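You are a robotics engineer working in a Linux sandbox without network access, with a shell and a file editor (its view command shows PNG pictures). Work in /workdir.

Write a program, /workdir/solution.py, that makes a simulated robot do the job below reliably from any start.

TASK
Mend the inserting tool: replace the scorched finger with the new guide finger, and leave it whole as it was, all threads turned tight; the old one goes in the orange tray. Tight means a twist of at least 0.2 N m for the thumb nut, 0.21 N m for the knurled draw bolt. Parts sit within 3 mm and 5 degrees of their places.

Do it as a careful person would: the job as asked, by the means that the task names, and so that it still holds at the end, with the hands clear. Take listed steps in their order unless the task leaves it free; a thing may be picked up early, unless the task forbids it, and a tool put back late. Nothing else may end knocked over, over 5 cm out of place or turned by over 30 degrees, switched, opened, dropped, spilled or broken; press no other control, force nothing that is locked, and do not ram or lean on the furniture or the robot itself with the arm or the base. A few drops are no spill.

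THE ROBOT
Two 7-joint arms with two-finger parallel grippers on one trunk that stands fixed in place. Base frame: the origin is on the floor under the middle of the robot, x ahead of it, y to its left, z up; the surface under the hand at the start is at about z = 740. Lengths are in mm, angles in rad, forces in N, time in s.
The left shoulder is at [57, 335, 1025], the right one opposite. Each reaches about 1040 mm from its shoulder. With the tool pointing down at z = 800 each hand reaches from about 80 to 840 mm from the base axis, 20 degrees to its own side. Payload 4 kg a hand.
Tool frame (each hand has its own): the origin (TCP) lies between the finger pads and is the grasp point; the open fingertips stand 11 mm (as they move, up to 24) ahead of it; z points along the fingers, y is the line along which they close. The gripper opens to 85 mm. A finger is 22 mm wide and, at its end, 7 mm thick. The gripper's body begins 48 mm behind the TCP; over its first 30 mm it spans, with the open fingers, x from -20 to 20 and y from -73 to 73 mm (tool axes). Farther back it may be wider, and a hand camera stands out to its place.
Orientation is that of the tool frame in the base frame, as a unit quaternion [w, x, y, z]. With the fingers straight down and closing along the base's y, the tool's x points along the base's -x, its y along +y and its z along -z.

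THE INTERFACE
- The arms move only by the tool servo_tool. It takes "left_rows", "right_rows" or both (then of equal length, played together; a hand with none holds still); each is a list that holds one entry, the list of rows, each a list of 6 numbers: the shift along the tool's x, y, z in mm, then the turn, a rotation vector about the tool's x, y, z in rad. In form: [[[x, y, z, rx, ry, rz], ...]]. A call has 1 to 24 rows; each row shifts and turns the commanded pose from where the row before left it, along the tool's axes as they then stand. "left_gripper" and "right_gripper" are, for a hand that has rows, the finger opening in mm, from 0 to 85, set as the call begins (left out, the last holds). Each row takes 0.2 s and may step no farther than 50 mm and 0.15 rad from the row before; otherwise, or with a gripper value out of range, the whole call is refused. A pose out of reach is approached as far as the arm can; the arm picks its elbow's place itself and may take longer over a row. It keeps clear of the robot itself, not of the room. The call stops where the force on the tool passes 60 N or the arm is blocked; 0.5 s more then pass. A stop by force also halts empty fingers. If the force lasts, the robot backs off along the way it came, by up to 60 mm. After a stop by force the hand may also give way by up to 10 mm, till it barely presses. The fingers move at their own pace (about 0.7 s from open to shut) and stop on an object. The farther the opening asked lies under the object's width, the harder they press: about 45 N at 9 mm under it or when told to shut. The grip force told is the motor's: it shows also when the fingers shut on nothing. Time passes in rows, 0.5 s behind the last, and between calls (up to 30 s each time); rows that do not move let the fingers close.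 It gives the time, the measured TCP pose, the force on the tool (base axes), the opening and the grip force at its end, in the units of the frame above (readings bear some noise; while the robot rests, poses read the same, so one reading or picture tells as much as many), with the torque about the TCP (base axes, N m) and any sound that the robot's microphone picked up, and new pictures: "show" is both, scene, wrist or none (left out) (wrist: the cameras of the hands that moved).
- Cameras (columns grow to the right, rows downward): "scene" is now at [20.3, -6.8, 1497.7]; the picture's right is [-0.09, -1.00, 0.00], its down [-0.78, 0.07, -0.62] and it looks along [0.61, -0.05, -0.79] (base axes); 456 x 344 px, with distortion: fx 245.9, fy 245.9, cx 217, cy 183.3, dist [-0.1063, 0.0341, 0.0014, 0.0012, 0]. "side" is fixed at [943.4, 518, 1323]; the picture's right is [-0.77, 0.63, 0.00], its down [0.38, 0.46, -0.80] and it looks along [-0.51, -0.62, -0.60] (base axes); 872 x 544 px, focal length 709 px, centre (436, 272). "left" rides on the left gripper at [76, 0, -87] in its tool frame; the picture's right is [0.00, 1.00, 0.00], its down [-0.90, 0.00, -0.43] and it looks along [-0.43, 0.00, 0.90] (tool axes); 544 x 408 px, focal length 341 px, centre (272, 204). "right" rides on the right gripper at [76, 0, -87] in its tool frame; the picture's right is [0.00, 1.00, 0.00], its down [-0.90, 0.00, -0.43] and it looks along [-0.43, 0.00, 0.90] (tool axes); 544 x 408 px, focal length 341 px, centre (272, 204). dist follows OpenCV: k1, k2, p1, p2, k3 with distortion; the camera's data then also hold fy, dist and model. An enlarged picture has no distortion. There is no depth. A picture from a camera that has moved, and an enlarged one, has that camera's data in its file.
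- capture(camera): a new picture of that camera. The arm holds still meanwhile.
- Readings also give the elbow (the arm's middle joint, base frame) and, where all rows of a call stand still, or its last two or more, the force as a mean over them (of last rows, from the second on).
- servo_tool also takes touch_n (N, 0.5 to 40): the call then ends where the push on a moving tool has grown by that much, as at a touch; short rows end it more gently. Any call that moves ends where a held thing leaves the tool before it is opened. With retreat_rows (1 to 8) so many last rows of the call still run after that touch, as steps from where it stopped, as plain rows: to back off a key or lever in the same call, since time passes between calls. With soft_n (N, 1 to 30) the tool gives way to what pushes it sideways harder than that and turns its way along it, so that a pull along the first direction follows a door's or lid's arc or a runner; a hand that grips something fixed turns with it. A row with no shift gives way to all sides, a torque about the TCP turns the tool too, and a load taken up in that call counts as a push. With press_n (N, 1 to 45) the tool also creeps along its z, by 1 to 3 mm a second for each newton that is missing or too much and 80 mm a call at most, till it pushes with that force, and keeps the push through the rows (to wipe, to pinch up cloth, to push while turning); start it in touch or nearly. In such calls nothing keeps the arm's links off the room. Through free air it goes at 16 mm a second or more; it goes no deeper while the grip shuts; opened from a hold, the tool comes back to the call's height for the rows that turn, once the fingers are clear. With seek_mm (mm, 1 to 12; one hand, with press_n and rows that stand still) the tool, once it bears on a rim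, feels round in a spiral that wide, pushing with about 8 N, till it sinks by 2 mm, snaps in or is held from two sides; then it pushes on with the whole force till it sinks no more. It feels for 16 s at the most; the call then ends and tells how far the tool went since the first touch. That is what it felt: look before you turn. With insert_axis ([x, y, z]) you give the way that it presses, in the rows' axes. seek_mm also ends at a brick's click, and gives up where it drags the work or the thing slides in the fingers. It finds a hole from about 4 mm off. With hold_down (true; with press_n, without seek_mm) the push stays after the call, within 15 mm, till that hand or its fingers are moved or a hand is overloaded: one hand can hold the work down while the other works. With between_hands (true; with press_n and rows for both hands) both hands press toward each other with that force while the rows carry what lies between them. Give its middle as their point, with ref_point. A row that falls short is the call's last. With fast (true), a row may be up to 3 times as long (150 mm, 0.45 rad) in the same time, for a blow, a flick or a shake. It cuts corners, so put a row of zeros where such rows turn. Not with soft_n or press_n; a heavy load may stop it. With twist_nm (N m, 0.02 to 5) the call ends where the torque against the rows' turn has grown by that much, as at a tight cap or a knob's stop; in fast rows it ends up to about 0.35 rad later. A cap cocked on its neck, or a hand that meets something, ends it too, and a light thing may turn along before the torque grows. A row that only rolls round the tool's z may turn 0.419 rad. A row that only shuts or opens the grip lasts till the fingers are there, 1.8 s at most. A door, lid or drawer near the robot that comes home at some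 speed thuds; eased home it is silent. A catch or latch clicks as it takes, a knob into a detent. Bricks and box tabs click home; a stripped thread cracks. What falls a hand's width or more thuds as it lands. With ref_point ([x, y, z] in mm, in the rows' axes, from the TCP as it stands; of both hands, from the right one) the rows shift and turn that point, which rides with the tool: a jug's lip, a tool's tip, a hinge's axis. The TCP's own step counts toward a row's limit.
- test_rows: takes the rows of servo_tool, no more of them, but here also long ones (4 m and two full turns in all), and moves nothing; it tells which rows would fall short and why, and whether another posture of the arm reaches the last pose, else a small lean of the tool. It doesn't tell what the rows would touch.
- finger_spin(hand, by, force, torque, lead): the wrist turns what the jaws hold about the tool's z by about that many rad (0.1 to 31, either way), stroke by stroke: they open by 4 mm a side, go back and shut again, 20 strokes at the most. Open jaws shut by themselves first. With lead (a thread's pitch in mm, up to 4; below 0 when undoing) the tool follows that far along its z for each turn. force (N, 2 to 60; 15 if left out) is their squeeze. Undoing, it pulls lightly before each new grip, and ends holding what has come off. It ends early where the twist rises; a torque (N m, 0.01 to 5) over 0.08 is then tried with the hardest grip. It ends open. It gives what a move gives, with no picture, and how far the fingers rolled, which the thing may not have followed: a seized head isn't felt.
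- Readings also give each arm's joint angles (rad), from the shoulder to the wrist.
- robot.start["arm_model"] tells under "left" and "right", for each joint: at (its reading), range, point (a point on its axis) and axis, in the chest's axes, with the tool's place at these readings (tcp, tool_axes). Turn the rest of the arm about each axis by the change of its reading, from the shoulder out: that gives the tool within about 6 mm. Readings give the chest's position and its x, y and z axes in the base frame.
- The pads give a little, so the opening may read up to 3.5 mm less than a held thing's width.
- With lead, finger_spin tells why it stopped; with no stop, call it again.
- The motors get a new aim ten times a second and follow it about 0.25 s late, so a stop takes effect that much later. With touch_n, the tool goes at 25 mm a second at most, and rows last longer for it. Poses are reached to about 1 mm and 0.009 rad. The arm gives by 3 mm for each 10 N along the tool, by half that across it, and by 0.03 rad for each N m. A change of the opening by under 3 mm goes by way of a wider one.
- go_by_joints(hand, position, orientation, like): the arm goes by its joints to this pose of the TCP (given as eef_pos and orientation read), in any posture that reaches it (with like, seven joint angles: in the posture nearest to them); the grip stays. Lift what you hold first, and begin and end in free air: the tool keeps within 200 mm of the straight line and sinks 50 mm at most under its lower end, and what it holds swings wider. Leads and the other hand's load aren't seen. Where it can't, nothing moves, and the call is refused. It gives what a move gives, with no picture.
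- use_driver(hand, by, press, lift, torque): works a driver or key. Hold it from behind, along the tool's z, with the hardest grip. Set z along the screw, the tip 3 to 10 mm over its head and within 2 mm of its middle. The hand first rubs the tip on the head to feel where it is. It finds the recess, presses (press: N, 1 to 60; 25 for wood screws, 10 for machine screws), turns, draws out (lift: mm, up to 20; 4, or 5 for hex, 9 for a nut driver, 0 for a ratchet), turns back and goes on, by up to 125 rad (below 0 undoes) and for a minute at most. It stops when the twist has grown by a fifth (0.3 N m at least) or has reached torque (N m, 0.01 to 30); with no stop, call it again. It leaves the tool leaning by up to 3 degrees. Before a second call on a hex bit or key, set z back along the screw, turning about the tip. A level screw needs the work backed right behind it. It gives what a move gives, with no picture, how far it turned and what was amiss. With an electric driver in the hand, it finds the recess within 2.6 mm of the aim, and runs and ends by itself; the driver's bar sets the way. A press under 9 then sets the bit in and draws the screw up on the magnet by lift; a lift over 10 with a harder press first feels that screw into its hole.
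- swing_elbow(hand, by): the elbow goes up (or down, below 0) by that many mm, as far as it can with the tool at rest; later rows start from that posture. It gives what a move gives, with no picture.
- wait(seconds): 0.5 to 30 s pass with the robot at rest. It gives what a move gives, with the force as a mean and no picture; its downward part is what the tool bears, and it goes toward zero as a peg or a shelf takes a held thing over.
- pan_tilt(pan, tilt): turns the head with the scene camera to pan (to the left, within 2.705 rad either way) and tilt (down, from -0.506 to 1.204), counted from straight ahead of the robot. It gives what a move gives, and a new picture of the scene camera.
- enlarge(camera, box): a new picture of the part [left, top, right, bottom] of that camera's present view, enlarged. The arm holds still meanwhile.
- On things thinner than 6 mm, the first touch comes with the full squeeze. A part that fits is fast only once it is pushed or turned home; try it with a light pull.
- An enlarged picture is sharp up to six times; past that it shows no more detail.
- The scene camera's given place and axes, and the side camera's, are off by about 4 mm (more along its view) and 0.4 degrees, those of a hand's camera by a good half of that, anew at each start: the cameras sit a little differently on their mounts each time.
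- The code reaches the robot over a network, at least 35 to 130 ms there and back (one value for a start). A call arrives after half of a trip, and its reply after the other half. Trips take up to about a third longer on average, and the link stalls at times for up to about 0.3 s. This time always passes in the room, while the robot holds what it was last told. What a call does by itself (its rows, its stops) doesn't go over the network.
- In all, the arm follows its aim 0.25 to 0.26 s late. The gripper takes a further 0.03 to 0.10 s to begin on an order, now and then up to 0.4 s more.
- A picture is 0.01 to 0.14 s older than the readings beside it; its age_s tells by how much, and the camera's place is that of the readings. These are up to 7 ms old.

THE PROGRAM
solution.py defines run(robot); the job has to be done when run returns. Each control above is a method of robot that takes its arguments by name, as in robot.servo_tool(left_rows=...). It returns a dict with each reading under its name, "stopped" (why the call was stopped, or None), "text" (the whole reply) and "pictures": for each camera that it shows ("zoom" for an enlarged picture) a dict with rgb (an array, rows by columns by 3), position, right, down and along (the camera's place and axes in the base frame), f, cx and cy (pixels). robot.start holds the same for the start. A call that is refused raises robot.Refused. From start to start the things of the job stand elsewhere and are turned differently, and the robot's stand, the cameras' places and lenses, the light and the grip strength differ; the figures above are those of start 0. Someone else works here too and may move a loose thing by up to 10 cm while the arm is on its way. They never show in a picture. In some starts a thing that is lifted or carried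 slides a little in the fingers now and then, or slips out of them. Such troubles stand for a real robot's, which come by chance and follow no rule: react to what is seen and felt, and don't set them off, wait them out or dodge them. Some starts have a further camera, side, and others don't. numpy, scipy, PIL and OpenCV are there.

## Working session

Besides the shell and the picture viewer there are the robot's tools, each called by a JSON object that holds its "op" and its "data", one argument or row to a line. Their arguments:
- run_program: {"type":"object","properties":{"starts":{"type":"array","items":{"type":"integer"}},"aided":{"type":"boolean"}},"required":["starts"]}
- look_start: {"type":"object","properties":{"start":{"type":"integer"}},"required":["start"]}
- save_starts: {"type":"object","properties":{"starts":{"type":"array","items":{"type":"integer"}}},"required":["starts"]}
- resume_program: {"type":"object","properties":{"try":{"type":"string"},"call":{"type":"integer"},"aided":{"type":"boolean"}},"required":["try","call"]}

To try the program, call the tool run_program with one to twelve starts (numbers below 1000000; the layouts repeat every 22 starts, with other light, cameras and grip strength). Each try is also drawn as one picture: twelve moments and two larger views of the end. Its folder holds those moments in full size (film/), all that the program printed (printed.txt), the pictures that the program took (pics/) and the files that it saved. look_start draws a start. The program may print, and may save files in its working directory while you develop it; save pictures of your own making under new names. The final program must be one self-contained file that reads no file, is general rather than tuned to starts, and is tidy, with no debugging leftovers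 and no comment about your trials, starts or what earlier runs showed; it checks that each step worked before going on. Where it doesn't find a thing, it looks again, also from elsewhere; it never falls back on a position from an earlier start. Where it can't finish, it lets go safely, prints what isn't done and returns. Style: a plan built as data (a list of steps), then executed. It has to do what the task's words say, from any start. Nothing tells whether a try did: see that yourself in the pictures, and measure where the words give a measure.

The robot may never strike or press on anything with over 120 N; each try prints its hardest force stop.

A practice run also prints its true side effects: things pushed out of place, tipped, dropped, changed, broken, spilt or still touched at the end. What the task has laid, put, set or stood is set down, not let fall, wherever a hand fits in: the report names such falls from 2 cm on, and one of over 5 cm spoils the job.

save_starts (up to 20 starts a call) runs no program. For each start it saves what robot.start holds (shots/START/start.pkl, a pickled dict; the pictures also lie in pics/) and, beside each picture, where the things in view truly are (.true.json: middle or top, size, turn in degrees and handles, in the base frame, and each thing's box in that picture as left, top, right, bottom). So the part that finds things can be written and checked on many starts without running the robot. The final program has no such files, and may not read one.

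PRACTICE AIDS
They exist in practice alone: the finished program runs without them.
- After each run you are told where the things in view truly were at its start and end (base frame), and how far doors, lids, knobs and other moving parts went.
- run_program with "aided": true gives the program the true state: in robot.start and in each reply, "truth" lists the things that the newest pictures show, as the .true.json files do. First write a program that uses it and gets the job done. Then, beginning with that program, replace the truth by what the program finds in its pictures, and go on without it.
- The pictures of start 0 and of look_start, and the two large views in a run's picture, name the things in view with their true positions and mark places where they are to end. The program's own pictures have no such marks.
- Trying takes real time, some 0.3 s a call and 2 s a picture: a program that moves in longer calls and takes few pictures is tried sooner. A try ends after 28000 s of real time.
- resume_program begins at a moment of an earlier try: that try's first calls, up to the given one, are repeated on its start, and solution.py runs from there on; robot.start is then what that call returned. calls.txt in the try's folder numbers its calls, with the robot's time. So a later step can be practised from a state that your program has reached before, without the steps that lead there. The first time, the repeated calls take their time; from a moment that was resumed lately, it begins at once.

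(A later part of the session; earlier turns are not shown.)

View /workdir/runs/061_start116/film.png

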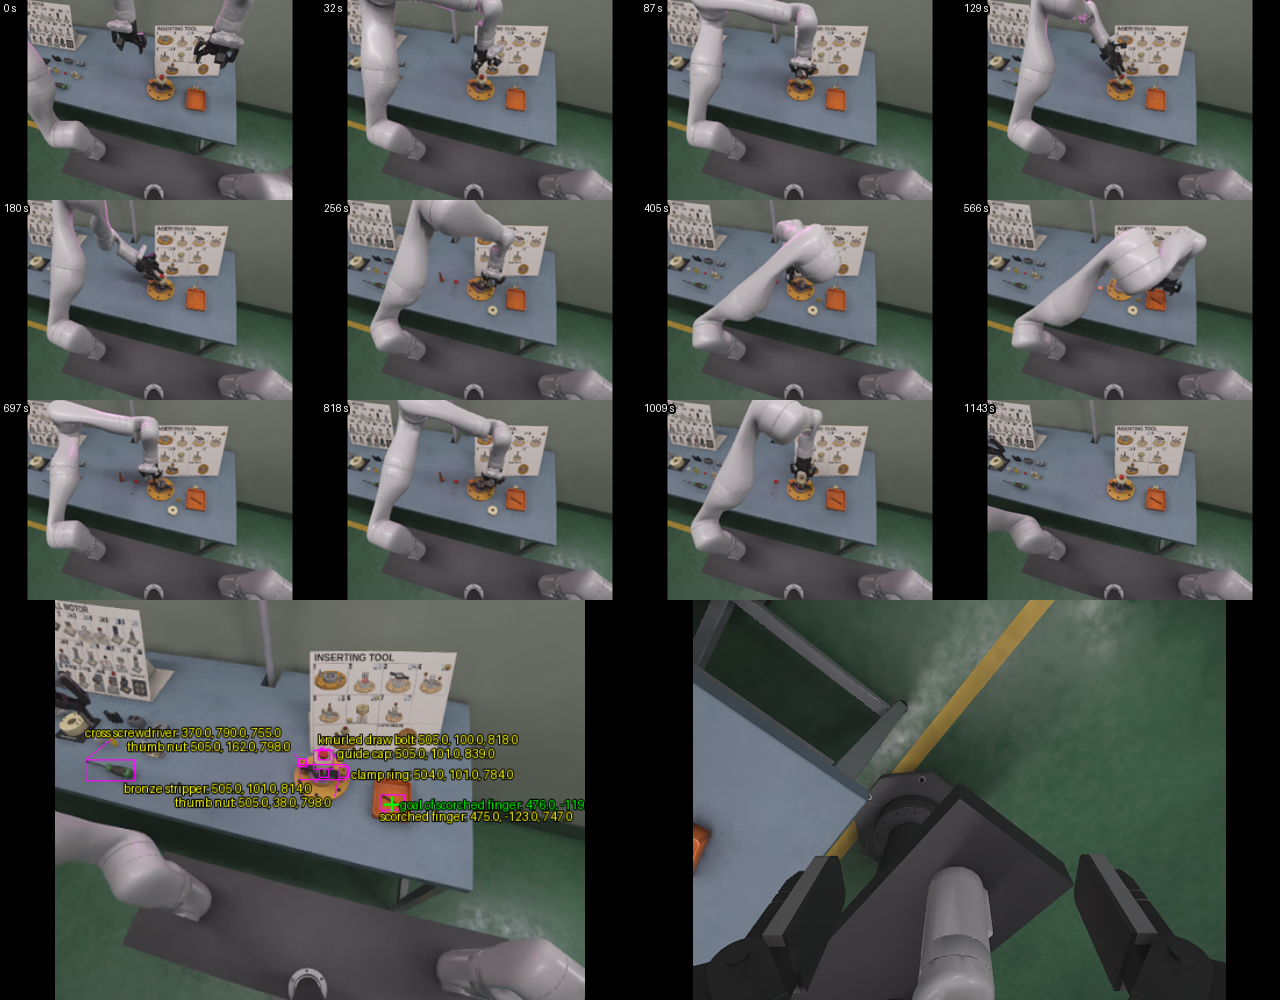

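```bash
cd /workdir && ls runs/061_start116; sed -n 1,110p runs/061_start116/calls.txt | cut -c1-170
```

```text
calls.txt
film
film.png
pics
printed.txt
solution.py
1 5.6 s servo_tool
2 7.6 s servo_tool
3 13.0 s servo_tool
4 15.0 s servo_tool
5 15.1 s capture
6 18.1 s go_by_joints
7 20.1 s servo_tool
8 20.2 s capture
9 22.9 s servo_tool
10 22.9 s capture
11 26.4 s servo_tool
12 26.5 s capture
13 32.1 s servo_tool
14 33.9 s servo_tool
15 34.0 s capture
16 36.9 s servo_tool
17 36.9 s capture
18 40.5 s servo_tool
19 40.6 s capture
20 44.1 s servo_tool
21 46.1 s servo_tool
22 47.1 s servo_tool
23 48.1 s servo_tool
24 49.4 s servo_tool
25 53.8 s servo_tool
26 55.3 s servo_tool
27 59.9 s servo_tool
28 60.9 s servo_tool
29 62.1 s servo_tool
30 66.4 s servo_tool
31 67.9 s servo_tool
32 68.9 s servo_tool
33 73.4 s servo_tool
34 74.4 s servo_tool
35 75.6 s servo_tool
36 80.2 s servo_tool
37 81.5 s servo_tool
38 82.5 s servo_tool
39 87.0 s servo_tool
40 88.2 s servo_tool
41 92.6 s servo_tool
42 93.8 s servo_tool
43 94.8 s servo_tool
44 99.3 s servo_tool
45 100.5 s servo_tool
46 104.9 s servo_tool
47 106.1 s servo_tool
48 107.1 s servo_tool
49 111.7 s servo_tool
50 113.1 s servo_tool
51 117.4 s servo_tool
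52 118.6 s servo_tool
53 119.6 s servo_tool
54 120.6 s servo_tool
55 121.8 s servo_tool
56 128.7 s servo_tool
57 130.3 s servo_tool
58 132.5 s servo_tool
59 133.5 s servo_tool
60 134.7 s servo_tool
61 135.8 s servo_tool
62 137.0 s servo_tool
63 138.3 s servo_tool
64 139.3 s servo_tool
65 140.5 s servo_tool
66 143.7 s servo_tool
67 145.9 s servo_tool
68 147.1 s servo_tool
69 152.0 s servo_tool
70 153.4 s servo_tool
71 157.9 s servo_tool
72 158.9 s servo_tool
73 159.9 s servo_tool
74 160.9 s servo_tool
75 165.2 s servo_tool
76 166.4 s servo_tool
77 167.6 s servo_tool
78 168.6 s servo_tool
79 169.8 s servo_tool
80 176.2 s servo_tool
81 177.0 s servo_tool
82 178.0 s servo_tool
83 180.0 s servo_tool
84 181.0 s servo_tool
85 182.0 s servo_tool
86 183.2 s servo_tool
87 187.4 s servo_tool
88 192.3 s servo_tool
89 192.4 s capture
90 196.4 s servo_tool
91 198.3 s servo_tool
92 199.3 s servo_tool
93 200.5 s servo_tool
94 203.9 s servo_tool
95 205.7 s servo_tool
96 206.7 s servo_tool
97 208.9 s servo_tool
98 209.9 s servo_tool
99 210.9 s servo_tool
100 212.6 s servo_tool
101 214.6 s servo_tool
102 217.9 s servo_tool
103 218.0 s capture
104 220.0 s servo_tool
105 221.6 s servo_tool
106 222.8 s servo_tool
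107 224.0 s servo_tool
108 225.9 s servo_tool
109 228.3 s servo_tool
110 229.4 s servo_tool
```

{"op": "run_program", "data": {
  "starts": [120,121,122,123,124,125,126,127,128,129,130,131]
}}

```text
start 120: the program ran to its end; ended at 1157 s after 521 calls; force stops 0; side effects: none; picture: runs/062_start120/film.png
truly, at the start (base frame, mm): guide finger middle [696.0, 53.0, 797.0], turned -135.0 degrees; guide finger middle [716.0, 48.0, 797.0], turned -75.0 degrees; guide finger middle [605.0, -124.0, 783.0], turned -135.0 degrees; guide finger middle [691.0, 72.0, 797.0], turned 165.0 degrees; clamp ring middle [711.0, 67.0, 784.0], turned -135.0 degrees; bronze stripper middle [711.0, 67.0, 814.0], turned -135.0 degrees; guide cap middle [711.0, 67.0, 839.0], turned -135.0 degrees; thumb nut middle [755.0, 111.0, 798.0], turned -135.0 degrees; thumb nut middle [667.0, 23.0, 799.0], turned -135.0 degrees; knurled draw bolt middle [711.0, 67.0, 818.0], turned -135.0 degrees; scorched finger middle [705.0, 86.0, 797.0], turned 105.0 degrees; orange tray top [435.0, -110.0, 744.0], turned -135.0 degrees; orange tray middle [435.0, -110.0, 755.0], turned -135.0 degrees
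truly, at the end (base frame, mm): guide finger middle [696.0, 53.0, 797.0], turned -135.0 degrees; guide finger middle [716.0, 48.0, 797.0], turned -75.0 degrees; guide finger middle [705.0, 87.0, 797.0], turned 105.0 degrees; guide finger middle [691.0, 72.0, 797.0], turned 165.0 degrees; clamp ring middle [710.0, 67.0, 784.0], turned -135.0 degrees; bronze stripper middle [710.0, 67.0, 814.0], turned -135.0 degrees; guide cap middle [711.0, 67.0, 839.0], turned -135.0 degrees; thumb nut middle [755.0, 111.0, 798.0], turned 96.0 degrees; thumb nut middle [667.0, 23.0, 798.0], turned 26.0 degrees; knurled draw bolt middle [711.0, 67.0, 818.0], turned -3.0 degrees; scorched finger middle [431.0, -114.0, 747.0], turned 135.0 degrees; orange tray top [435.0, -110.0, 744.0], turned -135.0 degrees
The tool is mended.

start 121: the program ran to its end; ended at 1178 s after 532 calls; force stops 0; side effects: none; picture: runs/062_start121/film.png
truly, at the start (base frame, mm): guide finger middle [730.0, 62.0, 797.0], turned -15.0 degrees; guide finger middle [725.0, 81.0, 797.0], turned 45.0 degrees; guide finger middle [605.0, -124.0, 783.0], turned -135.0 degrees; guide finger middle [691.0, 72.0, 797.0], turned 165.0 degrees; clamp ring middle [711.0, 67.0, 784.0], turned -135.0 degrees; bronze stripper middle [711.0, 67.0, 814.0], turned -135.0 degrees; guide cap middle [711.0, 67.0, 839.0], turned -135.0 degrees; thumb nut middle [755.0, 111.0, 798.0], turned -135.0 degrees; thumb nut middle [667.0, 23.0, 799.0], turned -135.0 degrees; knurled draw bolt middle [711.0, 67.0, 818.0], turned -135.0 degrees; scorched finger middle [705.0, 86.0, 797.0], turned 105.0 degrees; orange tray top [435.0, -110.0, 744.0], turned -135.0 degrees; orange tray middle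 [435.0, -110.0, 755.0], turned -135.0 degrees
truly, at the end (base frame, mm): guide finger middle [696.0, 53.0, 797.0], turned -135.0 degrees; guide finger middle [716.0, 48.0, 797.0], turned -75.0 degrees; guide finger middle [730.0, 62.0, 797.0], turned -15.0 degrees; guide finger middle [725.0, 82.0, 797.0], turned 45.0 degrees; guide finger middle [705.0, 87.0, 797.0], turned 105.0 degrees; guide finger middle [691.0, 72.0, 797.0], turned 165.0 degrees; clamp ring middle [711.0, 67.0, 784.0], turned -136.0 degrees; bronze stripper middle [711.0, 67.0, 814.0], turned -135.0 degrees; guide cap middle [711.0, 68.0, 839.0], turned -135.0 degrees; thumb nut middle [755.0, 111.0, 798.0], turned 101.0 degrees; thumb nut middle [667.0, 23.0, 798.0], turned 8.0 degrees; knurled draw bolt middle [711.0, 67.0, 818.0], turned -33.0 degrees; scorched finger middle [433.0, -113.0, 747.0], turned 135.0 degrees; orange tray top [435.0, -110.0, 744.0], turned -135.0 degrees
The tool is mended.

start 122: the program ran to its end; ended at 383 s after 172 calls; force stops 0; side effects: none; picture: runs/062_start122/film.png
truly, at the start (base frame, mm): guide finger middle [696.0, 53.0, 797.0], turned -135.0 degrees; guide finger middle [716.0, 48.0, 797.0], turned -75.0 degrees; guide finger middle [730.0, 62.0, 797.0], turned -15.0 degrees; guide finger middle [725.0, 81.0, 797.0], turned 45.0 degrees; guide finger middle [605.0, -124.0, 783.0], turned -135.0 degrees; guide finger middle [691.0, 72.0, 797.0], turned 165.0 degrees; clamp ring middle [711.0, 67.0, 784.0], turned -135.0 degrees; bronze stripper middle [711.0, 67.0, 814.0], turned -135.0 degrees; guide cap middle [711.0, 67.0, 839.0], turned -135.0 degrees; thumb nut middle [755.0, 111.0, 798.0],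 turned -135.0 degrees; thumb nut middle [667.0, 23.0, 799.0], turned -135.0 degrees; knurled draw bolt middle [711.0, 67.0, 818.0], turned -135.0 degrees; scorched finger middle [705.0, 86.0, 797.0], turned 105.0 degrees; orange tray top [435.0, -110.0, 744.0], turned -135.0 degrees; orange tray middle [435.0, -110.0, 755.0], turned -135.0 degrees; inserting tool leaflet middle [865.0, -212.0, 873.0], turned -142.0 degrees
truly, at the end (base frame, mm): guide finger middle [730.0, 62.0, 797.0], turned -15.0 degrees; guide finger middle [725.0, 81.0, 797.0], turned 45.0 degrees; guide finger middle [605.0, -124.0, 783.0], turned -135.0 degrees; guide finger middle [691.0, 72.0, 797.0], turned 165.0 degrees; clamp ring middle [711.0, 67.0, 784.0], turned -135.0 degrees; bronze stripper middle [560.0, -15.0, 776.0], turned -139.0 degrees; guide cap middle [698.0, 246.0, 750.0], turned -134.0 degrees; thumb nut middle [755.0, 111.0, 798.0], turned -135.0 degrees; thumb nut middle [479.0, 45.0, 748.0], turned 5.0 degrees; knurled draw bolt middle [557.0, 122.0, 749.0], turned 166.0 degrees; scorched finger middle [706.0, 86.0, 797.0], turned 105.0 degrees; orange tray top [435.0, -110.0, 744.0], turned -135.0 degrees
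the fingers did not find the first nut
the fingers did not find the second nut
the fingers did not find the second nut
Stopped: the second nut does not come off its thread.
Not done: unscrew the second nut; bring the second nut to the table; bring the clamp ring to the table; find scorched; bring the scorched finger to the tray; check lies the scorched finger to the tray; bring the new finger to the tool; bring the clamp ring to the tool; bring the second nut to the tool; screw on the second nut; bring the first nut to the tool; screw on the first nut; check tight the second nut; bring the stripper to the tool; bring the guide cap to the tool; bring the draw bolt to the tool; screw on the draw bolt; inspect; withdraw.

start 123: the program ran to its end; ended at 1035 s after 524 calls; force stops 0; side effects: none; picture: runs/062_start123/film.png
truly, at the start (base frame, mm): guide finger middle [505.0, 620.0, 797.0], turned 90.0 degrees; guide finger middle [565.0, 390.0, 783.0], turned -90.0 degrees; guide finger middle [488.0, 590.0, 797.0], turned -150.0 degrees; clamp ring middle [505.0, 600.0, 784.0], turned -90.0 degrees; bronze stripper middle [505.0, 600.0, 814.0], turned -90.0 degrees; guide cap middle [505.0, 600.0, 839.0], turned -90.0 degrees; thumb nut middle [505.0, 662.0, 798.0], turned -90.0 degrees; thumb nut middle [505.0, 538.0, 799.0], turned -90.0 degrees; knurled draw bolt middle [505.0, 600.0, 818.0], turned -90.0 degrees; scorched finger middle [488.0, 610.0, 797.0], turned 150.0 degrees; orange tray top [463.0, 387.0, 744.0], turned -52.0 degrees; orange tray middle [463.0, 387.0, 755.0], turned -52.0 degrees; inserting tool leaflet middle [757.0, 518.0, 873.0], turned -91.0 degrees
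truly, at the end (base frame, mm): guide finger middle [505.0, 580.0, 797.0], turned -90.0 degrees; guide finger middle [522.0, 590.0, 797.0], turned -30.0 degrees; guide finger middle [505.0, 621.0, 797.0], turned 90.0 degrees; guide finger middle [487.0, 610.0, 797.0], turned 150.0 degrees; guide finger middle [487.0, 590.0, 797.0], turned -150.0 degrees; clamp ring middle [505.0, 600.0, 784.0], turned -90.0 degrees; bronze stripper middle [505.0, 601.0, 814.0], turned -90.0 degrees; guide cap middle [505.0, 600.0, 839.0], turned -90.0 degrees; thumb nut middle [505.0, 662.0, 798.0], turned 165.0 degrees; thumb nut middle [505.0, 538.0, 798.0], turned 38.0 degrees; knurled draw bolt middle [505.0, 600.0, 818.0], turned -15.0 degrees; scorched finger middle [462.0, 388.0, 748.0], turned -68.0 degrees; orange tray top [463.0, 387.0, 744.0], turned -52.0 degrees; orange tray middle [463.0, 387.0, 755.0], turned -52.0 degrees
The tool is mended.

start 124: the program ran to its end; ended at 1104 s after 498 calls; force stops 0; side effects: none; picture: runs/062_start124/film.png
truly, at the start (base frame, mm): guide finger middle [696.0, 53.0, 797.0], turned -135.0 degrees; guide finger middle [716.0, 48.0, 797.0], turned -75.0 degrees; guide finger middle [725.0, 81.0, 797.0], turned 45.0 degrees; guide finger middle [605.0, -124.0, 783.0], turned -135.0 degrees; guide finger middle [691.0, 72.0, 797.0], turned 165.0 degrees; clamp ring middle [711.0, 67.0, 784.0], turned -135.0 degrees; bronze stripper middle [711.0, 67.0, 814.0], turned -135.0 degrees; guide cap middle [711.0, 67.0, 839.0], turned -135.0 degrees; thumb nut middle [754.0, 111.0, 798.0], turned -135.0 degrees; thumb nut middle [667.0, 23.0, 799.0], turned -135.0 degrees; knurled draw bolt middle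 [711.0, 67.0, 818.0], turned -135.0 degrees; scorched finger middle [705.0, 86.0, 797.0], turned 105.0 degrees; orange tray top [435.0, -110.0, 744.0], turned -135.0 degrees; orange tray middle [435.0, -110.0, 755.0], turned -135.0 degrees; inserting tool leaflet middle [819.0, -129.0, 873.0], turned -139.0 degrees
truly, at the end (base frame, mm): guide finger middle [696.0, 53.0, 797.0], turned -135.0 degrees; guide finger middle [716.0, 48.0, 797.0], turned -75.0 degrees; guide finger middle [725.0, 82.0, 797.0], turned 45.0 degrees; guide finger middle [706.0, 87.0, 797.0], turned 105.0 degrees; guide finger middle [691.0, 73.0, 797.0], turned 165.0 degrees; clamp ring middle [711.0, 68.0, 784.0], turned -135.0 degrees; bronze stripper middle [711.0, 68.0, 814.0], turned -134.0 degrees; guide cap middle [711.0, 68.0, 839.0], turned -135.0 degrees; thumb nut middle [754.0, 111.0, 798.0], turned 163.0 degrees; thumb nut middle [667.0, 23.0, 798.0], turned 1.0 degrees; knurled draw bolt middle [711.0, 67.0, 818.0], turned -28.0 degrees; scorched finger middle [434.0, -110.0, 748.0], turned 67.0 degrees; orange tray top [435.0, -110.0, 744.0], turned -135.0 degrees
The tool is mended.

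start 125: the program ran to its end; ended at 1069 s after 530 calls; force stops 0; side effects: none; picture: runs/062_start125/film.png
truly, at the start (base frame, mm): guide finger middle [455.0, 130.0, 797.0], turned -90.0 degrees; guide finger middle [472.0, 140.0, 797.0], turned -30.0 degrees; guide finger middle [472.0, 160.0, 797.0], turned 30.0 degrees; guide finger middle [455.0, 170.0, 797.0], turned 90.0 degrees; guide finger middle [515.0, -60.0, 783.0], turned -90.0 degrees; guide finger middle [438.0, 140.0, 797.0], turned -150.0 degrees; clamp ring middle [455.0, 150.0, 784.0], turned -90.0 degrees; bronze stripper middle [455.0, 150.0, 814.0], turned -90.0 degrees; guide cap middle [455.0, 150.0, 839.0], turned -90.0 degrees; thumb nut middle [455.0, 212.0, 798.0], turned -90.0 degrees; thumb nut middle [455.0, 88.0, 799.0], turned -90.0 degrees; knurled draw bolt middle [455.0, 150.0, 818.0], turned -90.0 degrees; scorched finger middle [438.0, 160.0, 797.0], turned 150.0 degrees; orange tray top [385.0, -170.0, 744.0], turned -90.0 degrees; orange tray middle [385.0, -170.0, 755.0], turned -90.0 degrees; inserting tool leaflet middle [663.0, 137.0, 873.0], turned -94.0 degrees
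truly, at the end (base frame, mm): guide finger middle [455.0, 130.0, 797.0], turned -90.0 degrees; guide finger middle [472.0, 140.0, 797.0], turned -30.0 degrees; guide finger middle [455.0, 171.0, 797.0], turned 90.0 degrees; guide finger middle [437.0, 160.0, 797.0], turned 150.0 degrees; guide finger middle [437.0, 140.0, 797.0], turned -150.0 degrees; clamp ring middle [455.0, 150.0, 784.0], turned -90.0 degrees; bronze stripper middle [455.0, 150.0, 814.0], turned -92.0 degrees; guide cap middle [455.0, 151.0, 839.0], turned -90.0 degrees; thumb nut middle [455.0, 212.0, 798.0], turned 133.0 degrees; thumb nut middle [455.0, 88.0, 798.0], turned 70.0 degrees; knurled draw bolt middle [455.0, 150.0, 818.0], turned -3.0 degrees; scorched finger middle [381.0, -174.0, 747.0], turned -45.0 degrees; orange tray top [385.0, -170.0, 744.0], turned -90.0 degrees; through screw middle [415.0, 707.0, 784.0], turned -90.0 degrees; through screw middle [415.0, 733.0, 784.0], turned -90.0 degrees; cross screwdriver middle [320.0, 840.0, 755.0], turned 86.0 degrees
The tool is mended.

start 126: the program ran to its end; ended at 1105 s after 513 calls; force stops 0; side effects: none; picture: runs/062_start126/film.png
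truly, at the start (base frame, mm): guide finger middle [696.0, 53.0, 797.0], turned -135.0 degrees; guide finger middle [716.0, 48.0, 797.0], turned -75.0 degrees; guide finger middle [725.0, 81.0, 797.0], turned 45.0 degrees; guide finger middle [605.0, -124.0, 783.0], turned -135.0 degrees; guide finger middle [691.0, 72.0, 797.0], turned 165.0 degrees; clamp ring middle [711.0, 67.0, 784.0], turned -135.0 degrees; bronze stripper middle [711.0, 67.0, 814.0], turned -135.0 degrees; guide cap middle [711.0, 67.0, 839.0], turned -135.0 degrees; thumb nut middle [755.0, 111.0, 798.0], turned -135.0 degrees; thumb nut middle [667.0, 23.0, 799.0], turned -135.0 degrees; knurled draw bolt middle [711.0, 67.0, 818.0], turned -135.0 degrees; scorched finger middle [705.0, 86.0, 797.0], turned 105.0 degrees; orange tray top [435.0, -110.0, 744.0], turned -135.0 degrees; orange tray middle [435.0, -110.0, 755.0], turned -135.0 degrees
truly, at the end (base frame, mm): guide finger middle [696.0, 53.0, 797.0], turned -135.0 degrees; guide finger middle [716.0, 48.0, 797.0], turned -75.0 degrees; guide finger middle [705.0, 87.0, 797.0], turned 105.0 degrees; guide finger middle [691.0, 72.0, 797.0], turned 165.0 degrees; clamp ring middle [711.0, 68.0, 784.0], turned -135.0 degrees; bronze stripper middle [711.0, 67.0, 814.0], turned -133.0 degrees; guide cap middle [711.0, 67.0, 839.0], turned -135.0 degrees; thumb nut middle [755.0, 111.0, 798.0], turned 160.0 degrees; thumb nut middle [667.0, 23.0, 798.0], turned -8.0 degrees; knurled draw bolt middle [711.0, 67.0, 818.0], turned -44.0 degrees; scorched finger middle [432.0, -112.0, 747.0], turned -20.0 degrees; orange tray top [435.0, -110.0, 744.0], turned -135.0 degrees
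The tool is mended.

start 127: the program ran to its end; ended at 1557 s after 1232 calls; force stops 0; side effects: none; picture: runs/062_start127/film.png
truly, at the start (base frame, mm): guide finger middle [455.0, 130.0, 797.0], turned -90.0 degrees; guide finger middle [472.0, 160.0, 797.0], turned 30.0 degrees; guide finger middle [455.0, 170.0, 797.0], turned 90.0 degrees; guide finger middle [515.0, -60.0, 783.0], turned -90.0 degrees; guide finger middle [438.0, 140.0, 797.0], turned -150.0 degrees; clamp ring middle [455.0, 150.0, 784.0], turned -90.0 degrees; bronze stripper middle [455.0, 150.0, 814.0], turned -90.0 degrees; guide cap middle [455.0, 150.0, 839.0], turned -90.0 degrees; thumb nut middle [455.0, 212.0, 798.0], turned -90.0 degrees; thumb nut middle [455.0, 88.0, 799.0], turned -90.0 degrees; knurled draw bolt middle [455.0, 150.0, 818.0], turned -90.0 degrees; scorched finger middle [438.0, 160.0, 797.0], turned 150.0 degrees; orange tray top [400.0, -23.0, 744.0], turned -168.0 degrees; orange tray middle [400.0, -23.0, 755.0], turned -168.0 degrees; inserting tool leaflet middle [719.0, 210.0, 873.0], turned -103.0 degrees
truly, at the end (base frame, mm): guide finger middle [455.0, 130.0, 797.0], turned -90.0 degrees; guide finger middle [542.0, -184.0, 744.0], turned -13.0 degrees; guide finger middle [438.0, 140.0, 797.0], turned -150.0 degrees; clamp ring middle [494.0, 509.0, 746.0], turned 0.0 degrees; bronze stripper middle [533.0, 270.0, 776.0], turned -43.0 degrees; guide cap middle [433.0, 310.0, 750.0], turned -90.0 degrees; thumb nut middle [552.0, 349.0, 748.0], turned 79.0 degrees; thumb nut middle [453.0, -150.0, 748.0], turned 30.0 degrees; knurled draw bolt middle [492.0, 370.0, 749.0], turned -153.0 degrees;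 scorched finger middle [398.0, -24.0, 747.0], turned 135.0 degrees; orange tray top [400.0, -23.0, 744.0], turned -168.0 degrees; cross screwdriver middle [320.0, 840.0, 755.0], turned 86.0 degrees
the new finger does not go in; gripping it anew
the new finger does not go in; gripping it anew
the new finger does not go in; gripping it anew
the new finger does not go in; gripping it anew
the new finger does not go in; gripping it anew
the new finger does not go in; gripping it anew
the new finger does not go in; gripping it anew
the new finger does not go in; gripping it anew
the new finger does not go in; gripping it anew
Stopped: the new finger could not be brought to the tool.
Not done: bring the new finger to the tool; bring the clamp ring to the tool; bring the second nut to the tool; screw on the second nut; bring the first nut to the tool; screw on the first nut; check tight the second nut; bring the stripper to the tool; bring the guide cap to the tool; bring the draw bolt to the tool; screw on the draw bolt; inspect; withdraw.
the new finger does not go in; gripping it anew
the new finger does not go in; gripping it anew
the new finger does not go in; gripping it anew
the new finger does not go in; gripping it anew
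the new finger does not go in; gripping it anew
the new finger does not go in; gripping it anew
the new finger does not go in; gripping it anew
the new finger does not go in; gripping it anew
the new finger does not go in; gripping it anew
While leaving off: the new finger could not be brought to the table.

start 128: the program ran to its end; ended at 1166 s after 539 calls; force stops 0; side effects: none; picture: runs/062_start128/film.png
truly, at the start (base frame, mm): guide finger middle [696.0, 53.0, 797.0], turned -135.0 degrees; guide finger middle [716.0, 48.0, 797.0], turned -75.0 degrees; guide finger middle [730.0, 62.0, 797.0], turned -15.0 degrees; guide finger middle [605.0, -124.0, 783.0], turned -135.0 degrees; guide finger middle [691.0, 72.0, 797.0], turned 165.0 degrees; clamp ring middle [711.0, 67.0, 784.0], turned -135.0 degrees; bronze stripper middle [711.0, 67.0, 814.0], turned -135.0 degrees; guide cap middle [711.0, 67.0, 839.0], turned -135.0 degrees; thumb nut middle [755.0, 111.0, 798.0], turned -135.0 degrees; thumb nut middle [667.0, 23.0, 799.0], turned -135.0 degrees; knurled draw bolt middle [711.0, 67.0, 818.0], turned -135.0 degrees; scorched finger middle [705.0, 86.0, 797.0], turned 105.0 degrees; orange tray top [435.0, -110.0, 744.0], turned -135.0 degrees; orange tray middle [435.0, -110.0, 755.0], turned -135.0 degrees
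truly, at the end (base frame, mm): guide finger middle [697.0, 53.0, 797.0], turned -135.0 degrees; guide finger middle [716.0, 48.0, 797.0], turned -75.0 degrees; guide finger middle [730.0, 62.0, 797.0], turned -15.0 degrees; guide finger middle [706.0, 87.0, 797.0], turned 105.0 degrees; guide finger middle [691.0, 72.0, 797.0], turned 165.0 degrees; clamp ring middle [711.0, 68.0, 784.0], turned -135.0 degrees; bronze stripper middle [711.0, 67.0, 814.0], turned -134.0 degrees; guide cap middle [711.0, 68.0, 839.0], turned -135.0 degrees; thumb nut middle [755.0, 111.0, 798.0], turned 126.0 degrees; thumb nut middle [667.0, 23.0, 798.0], turned 8.0 degrees; knurled draw bolt middle [711.0, 67.0, 818.0], turned -25.0 degrees; scorched finger middle [436.0, -112.0, 748.0], turned 68.0 degrees; orange tray top [435.0, -110.0, 744.0], turned -135.0 degrees
the clamp ring has slid in the hand; setting it straight
The tool is mended.

start 129: the program ran to its end; ended at 1125 s after 535 calls; force stops 0; side effects: none; picture: runs/062_start129/film.png
truly, at the start (base frame, mm): guide finger middle [555.0, 30.0, 797.0], turned -90.0 degrees; guide finger middle [572.0, 40.0, 797.0], turned -30.0 degrees; guide finger middle [555.0, 70.0, 797.0], turned 90.0 degrees; guide finger middle [615.0, -160.0, 783.0], turned -90.0 degrees; guide finger middle [538.0, 40.0, 797.0], turned -150.0 degrees; clamp ring middle [555.0, 50.0, 784.0], turned -90.0 degrees; bronze stripper middle [555.0, 50.0, 814.0], turned -90.0 degrees; guide cap middle [555.0, 50.0, 839.0], turned -90.0 degrees; thumb nut middle [555.0, 112.0, 798.0], turned -90.0 degrees; thumb nut middle [555.0, -12.0, 799.0], turned -90.0 degrees; knurled draw bolt middle [555.0, 50.0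, 818.0], turned -90.0 degrees; scorched finger middle [538.0, 60.0, 797.0], turned 150.0 degrees; orange tray top [610.0, -259.0, 746.0], turned 98.0 degrees; orange tray middle [610.0, -260.0, 757.0], turned 98.0 degrees
truly, at the end (base frame, mm): guide finger middle [555.0, 30.0, 797.0], turned -90.0 degrees; guide finger middle [537.0, 61.0, 797.0], turned 150.0 degrees; guide finger middle [537.0, 40.0, 797.0], turned -150.0 degrees; clamp ring middle [555.0, 50.0, 784.0], turned -90.0 degrees; bronze stripper middle [555.0, 51.0, 814.0], turned -93.0 degrees; guide cap middle [555.0, 51.0, 839.0], turned -90.0 degrees; thumb nut middle [555.0, 112.0, 798.0], turned 131.0 degrees; thumb nut middle [555.0, -12.0, 798.0], turned 38.0 degrees; knurled draw bolt middle [555.0, 50.0, 818.0], turned 6.0 degrees; scorched finger middle [607.0, -266.0, 750.0], turned 89.0 degrees; orange tray top [610.0, -259.0, 746.0], turned 98.0 degrees; through screw middle [515.0, 607.0, 784.0], turned -90.0 degrees; through screw middle [515.0, 633.0, 784.0], turned -90.0 degrees; cross screwdriver middle [420.0, 740.0, 755.0], turned 86.0 degrees
the clamp ring has slid in the hand; setting it straight
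The tool is mended.

start 130: the program ran to its end; ended at 1160 s after 526 calls; force stops 0; side effects: none; picture: runs/062_start130/film.png
truly, at the start (base frame, mm): guide finger middle [705.0, 80.0, 797.0], turned -90.0 degrees; guide finger middle [722.0, 90.0, 797.0], turned -30.0 degrees; guide finger middle [722.0, 110.0, 797.0], turned 30.0 degrees; guide finger middle [705.0, 120.0, 797.0], turned 90.0 degrees; guide finger middle [765.0, -110.0, 783.0], turned -90.0 degrees; guide finger middle [688.0, 90.0, 797.0], turned -150.0 degrees; clamp ring middle [705.0, 100.0, 784.0], turned -90.0 degrees; bronze stripper middle [705.0, 100.0, 814.0], turned -90.0 degrees; guide cap middle [705.0, 100.0, 839.0], turned -90.0 degrees; thumb nut middle [705.0, 162.0, 798.0], turned -90.0 degrees; thumb nut middle [705.0, 38.0, 799.0], turned -90.0 degrees; knurled draw bolt middle [705.0, 100.0, 818.0], turned -90.0 degrees; scorched finger middle [688.0, 110.0, 797.0], turned 150.0 degrees; orange tray top [770.0, -207.0, 747.0], turned 82.0 degrees; orange tray middle [770.0, -208.0, 758.0], turned 82.0 degrees
truly, at the end (base frame, mm): guide finger middle [705.0, 80.0, 797.0], turned -90.0 degrees; guide finger middle [723.0, 110.0, 797.0], turned 30.0 degrees; guide finger middle [705.0, 121.0, 797.0], turned 90.0 degrees; guide finger middle [687.0, 110.0, 797.0], turned -30.0 degrees; guide finger middle [687.0, 90.0, 797.0], turned -150.0 degrees; clamp ring middle [704.0, 100.0, 784.0], turned -90.0 degrees; bronze stripper middle [705.0, 101.0, 814.0], turned -90.0 degrees; guide cap middle [705.0, 101.0, 839.0], turned -90.0 degrees; thumb nut middle [705.0, 162.0, 798.0], turned 161.0 degrees; thumb nut middle [705.0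, 38.0, 798.0], turned 63.0 degrees; knurled draw bolt middle [705.0, 100.0, 818.0], turned 4.0 degrees; scorched finger middle [783.0, -214.0, 751.0], turned -156.0 degrees; orange tray top [770.0, -207.0, 747.0], turned 82.0 degrees
The tool is mended.

start 131: the program ran to its end; ended at 1057 s after 515 calls; force stops 0; side effects: none; picture: runs/062_start131/film.png
truly, at the start (base frame, mm): guide finger middle [630.0, -405.0, 797.0], turned 180.0 degrees; guide finger middle [660.0, -422.0, 797.0], turned -60.0 degrees; guide finger middle [670.0, -405.0, 797.0], turned 0.0 degrees; guide finger middle [440.0, -465.0, 783.0], turned 180.0 degrees; guide finger middle [640.0, -388.0, 797.0], turned 120.0 degrees; clamp ring middle [650.0, -405.0, 784.0], turned 180.0 degrees; bronze stripper middle [650.0, -405.0, 814.0], turned -180.0 degrees; guide cap middle [650.0, -405.0, 839.0], turned 180.0 degrees; thumb nut middle [712.0, -405.0, 798.0], turned 180.0 degrees; thumb nut middle [588.0, -405.0, 799.0], turned -180.0 degrees; knurled draw bolt middle [650.0, -405.0, 818.0], turned 180.0 degrees; scorched finger middle [660.0, -388.0, 797.0], turned 60.0 degrees; orange tray top [460.0, -356.0, 744.0], turned -17.0 degrees; inserting tool leaflet middle [710.0, -649.0, 873.0], turned -175.0 degrees; orange tray middle [460.0, -356.0, 755.0], turned -17.0 degrees
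truly, at the end (base frame, mm): guide finger middle [630.0, -405.0, 797.0], turned 180.0 degrees; guide finger middle [660.0, -422.0, 797.0], turned -60.0 degrees; guide finger middle [670.0, -405.0, 797.0], turned 0.0 degrees; guide finger middle [660.0, -387.0, 797.0], turned 60.0 degrees; guide finger middle [640.0, -387.0, 797.0], turned 120.0 degrees; clamp ring middle [650.0, -404.0, 784.0], turned -180.0 degrees; bronze stripper middle [650.0, -405.0, 814.0], turned -178.0 degrees; guide cap middle [650.0, -405.0, 839.0], turned -180.0 degrees; thumb nut middle [712.0, -405.0, 798.0], turned 32.0 degrees; thumb nut middle [588.0, -405.0, 798.0], turned -72.0 degrees; knurled draw bolt middle [650.0, -405.0, 818.0], turned -70.0 degrees; scorched finger middle [455.0, -361.0, 747.0], turned 159.0 degrees; orange tray top [460.0, -356.0, 744.0], turned -17.0 degrees
The tool is mended.
```

```bash
cd /workdir && cat pc.py sl.sh && ls runs/062_start122/pics | head -50 && sed -n 100,172p runs/062_start122/calls.txt | tr '\n' ';'
```

```text
import re,glob
def pic(run,call):
    L=re.findall(r'#(\d+) (?:capture|enlarge) (\w+)',open(f'/workdir/runs/{run}/log.txt').read())
    cam=dict(L)[str(call)];k=[int(n) for n,c in L if c==cam].index(call)
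    return sorted(f for f in glob.glob(f'/workdir/runs/{run}/pics/*_{cam}.png') if '/000_' not in f)[k]
if __name__=='__main__':
    import sys;from mont import mont
    fs=[pic(a.split(':')[0],int(n)) for a in sys.argv[2:] for n in a.split(':')[1].split(',')]
    mont(fs,'/workdir/v/a.png',int(sys.argv[1]),1)
#!/bin/bash
# sl.sh run from to
awk -v a="^=== $2 " -v b="^=== $3 " '$0~a{f=1} $0~b{f=0} f' runs/$1/log.txt | sed -e 's/ el \[[^]]*\] \[[^]]*\]//' -e 's/stopped in row/STOP/' -e 's/([a-z]* hand): the force on the tool changed.*//' -e 's/([a-z]* hand): the torque grew.*/tq/' | cut -c1-${4:-175}
000_left.json
000_left.png
000_right.json
000_right.png
000_scene.json
000_scene.png
000_side.json
000_side.png
007_scene.json
007_scene.png
011_left.json
011_left.png
013_left.json
013_left.png
016_left.json
016_left.png
020_left.json
020_left.png
023_left.json
023_left.png
025_left.json
025_left.png
084_left.json
084_left.png
100_left.json
100_left.png
116_left.json
116_left.png
189_left.json
189_left.png
100 216.7 s servo_tool;101 217.7 s servo_tool;102 219.7 s servo_tool;103 220.8 s servo_tool;104 222.4 s servo_tool;105 223.6 s servo_tool;106 224.9 s servo_tool;107 226.3 s servo_tool;108 231.4 s servo_tool;109 232.4 s servo_tool;110 237.6 s servo_tool;111 238.7 s servo_tool;112 243.8 s servo_tool;113 245.2 s servo_tool;114 246.1 s servo_tool;115 251.3 s servo_tool;116 252.3 s servo_tool;117 257.3 s servo_tool;118 258.8 s servo_tool;119 259.8 s servo_tool;120 264.9 s servo_tool;121 266.1 s servo_tool;122 271.2 s servo_tool;123 272.7 s servo_tool;124 273.7 s servo_tool;125 278.9 s servo_tool;126 279.9 s servo_tool;127 280.9 s servo_tool;128 285.9 s servo_tool;129 287.4 s servo_tool;130 288.4 s servo_tool;131 293.6 s servo_tool;132 294.7 s servo_tool;133 299.8 s servo_tool;134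 301.2 s servo_tool;135 302.2 s servo_tool;136 307.3 s servo_tool;137 308.5 s servo_tool;138 313.6 s servo_tool;139 314.9 s servo_tool;140 316.1 s servo_tool;141 321.3 s servo_tool;142 322.5 s servo_tool;143 327.5 s servo_tool;144 328.9 s servo_tool;145 330.3 s servo_tool;146 335.5 s servo_tool;147 336.5 s servo_tool;148 337.5 s servo_tool;149 342.5 s servo_tool;150 343.7 s servo_tool;151 344.8 s servo_tool;152 348.4 s servo_tool;153 348.5 s capture;154 350.5 s servo_tool;155 352.1 s servo_tool;156 353.1 s servo_tool;157 354.3 s servo_tool;158 355.8 s servo_tool;159 361.0 s servo_tool;160 363.0 s servo_tool;161 364.2 s servo_tool;162 365.8 s servo_tool;163 367.0 s servo_tool;164 367.9 s servo_tool;165 370.1 s servo_tool;166 371.4 s servo_tool;167 372.6 s servo_tool;168 373.8 s servo_tool;169 374.7 s servo_tool;170 375.9 s servo_tool;171 381.5 s servo_tool;172 383.0 s servo_tool;
```

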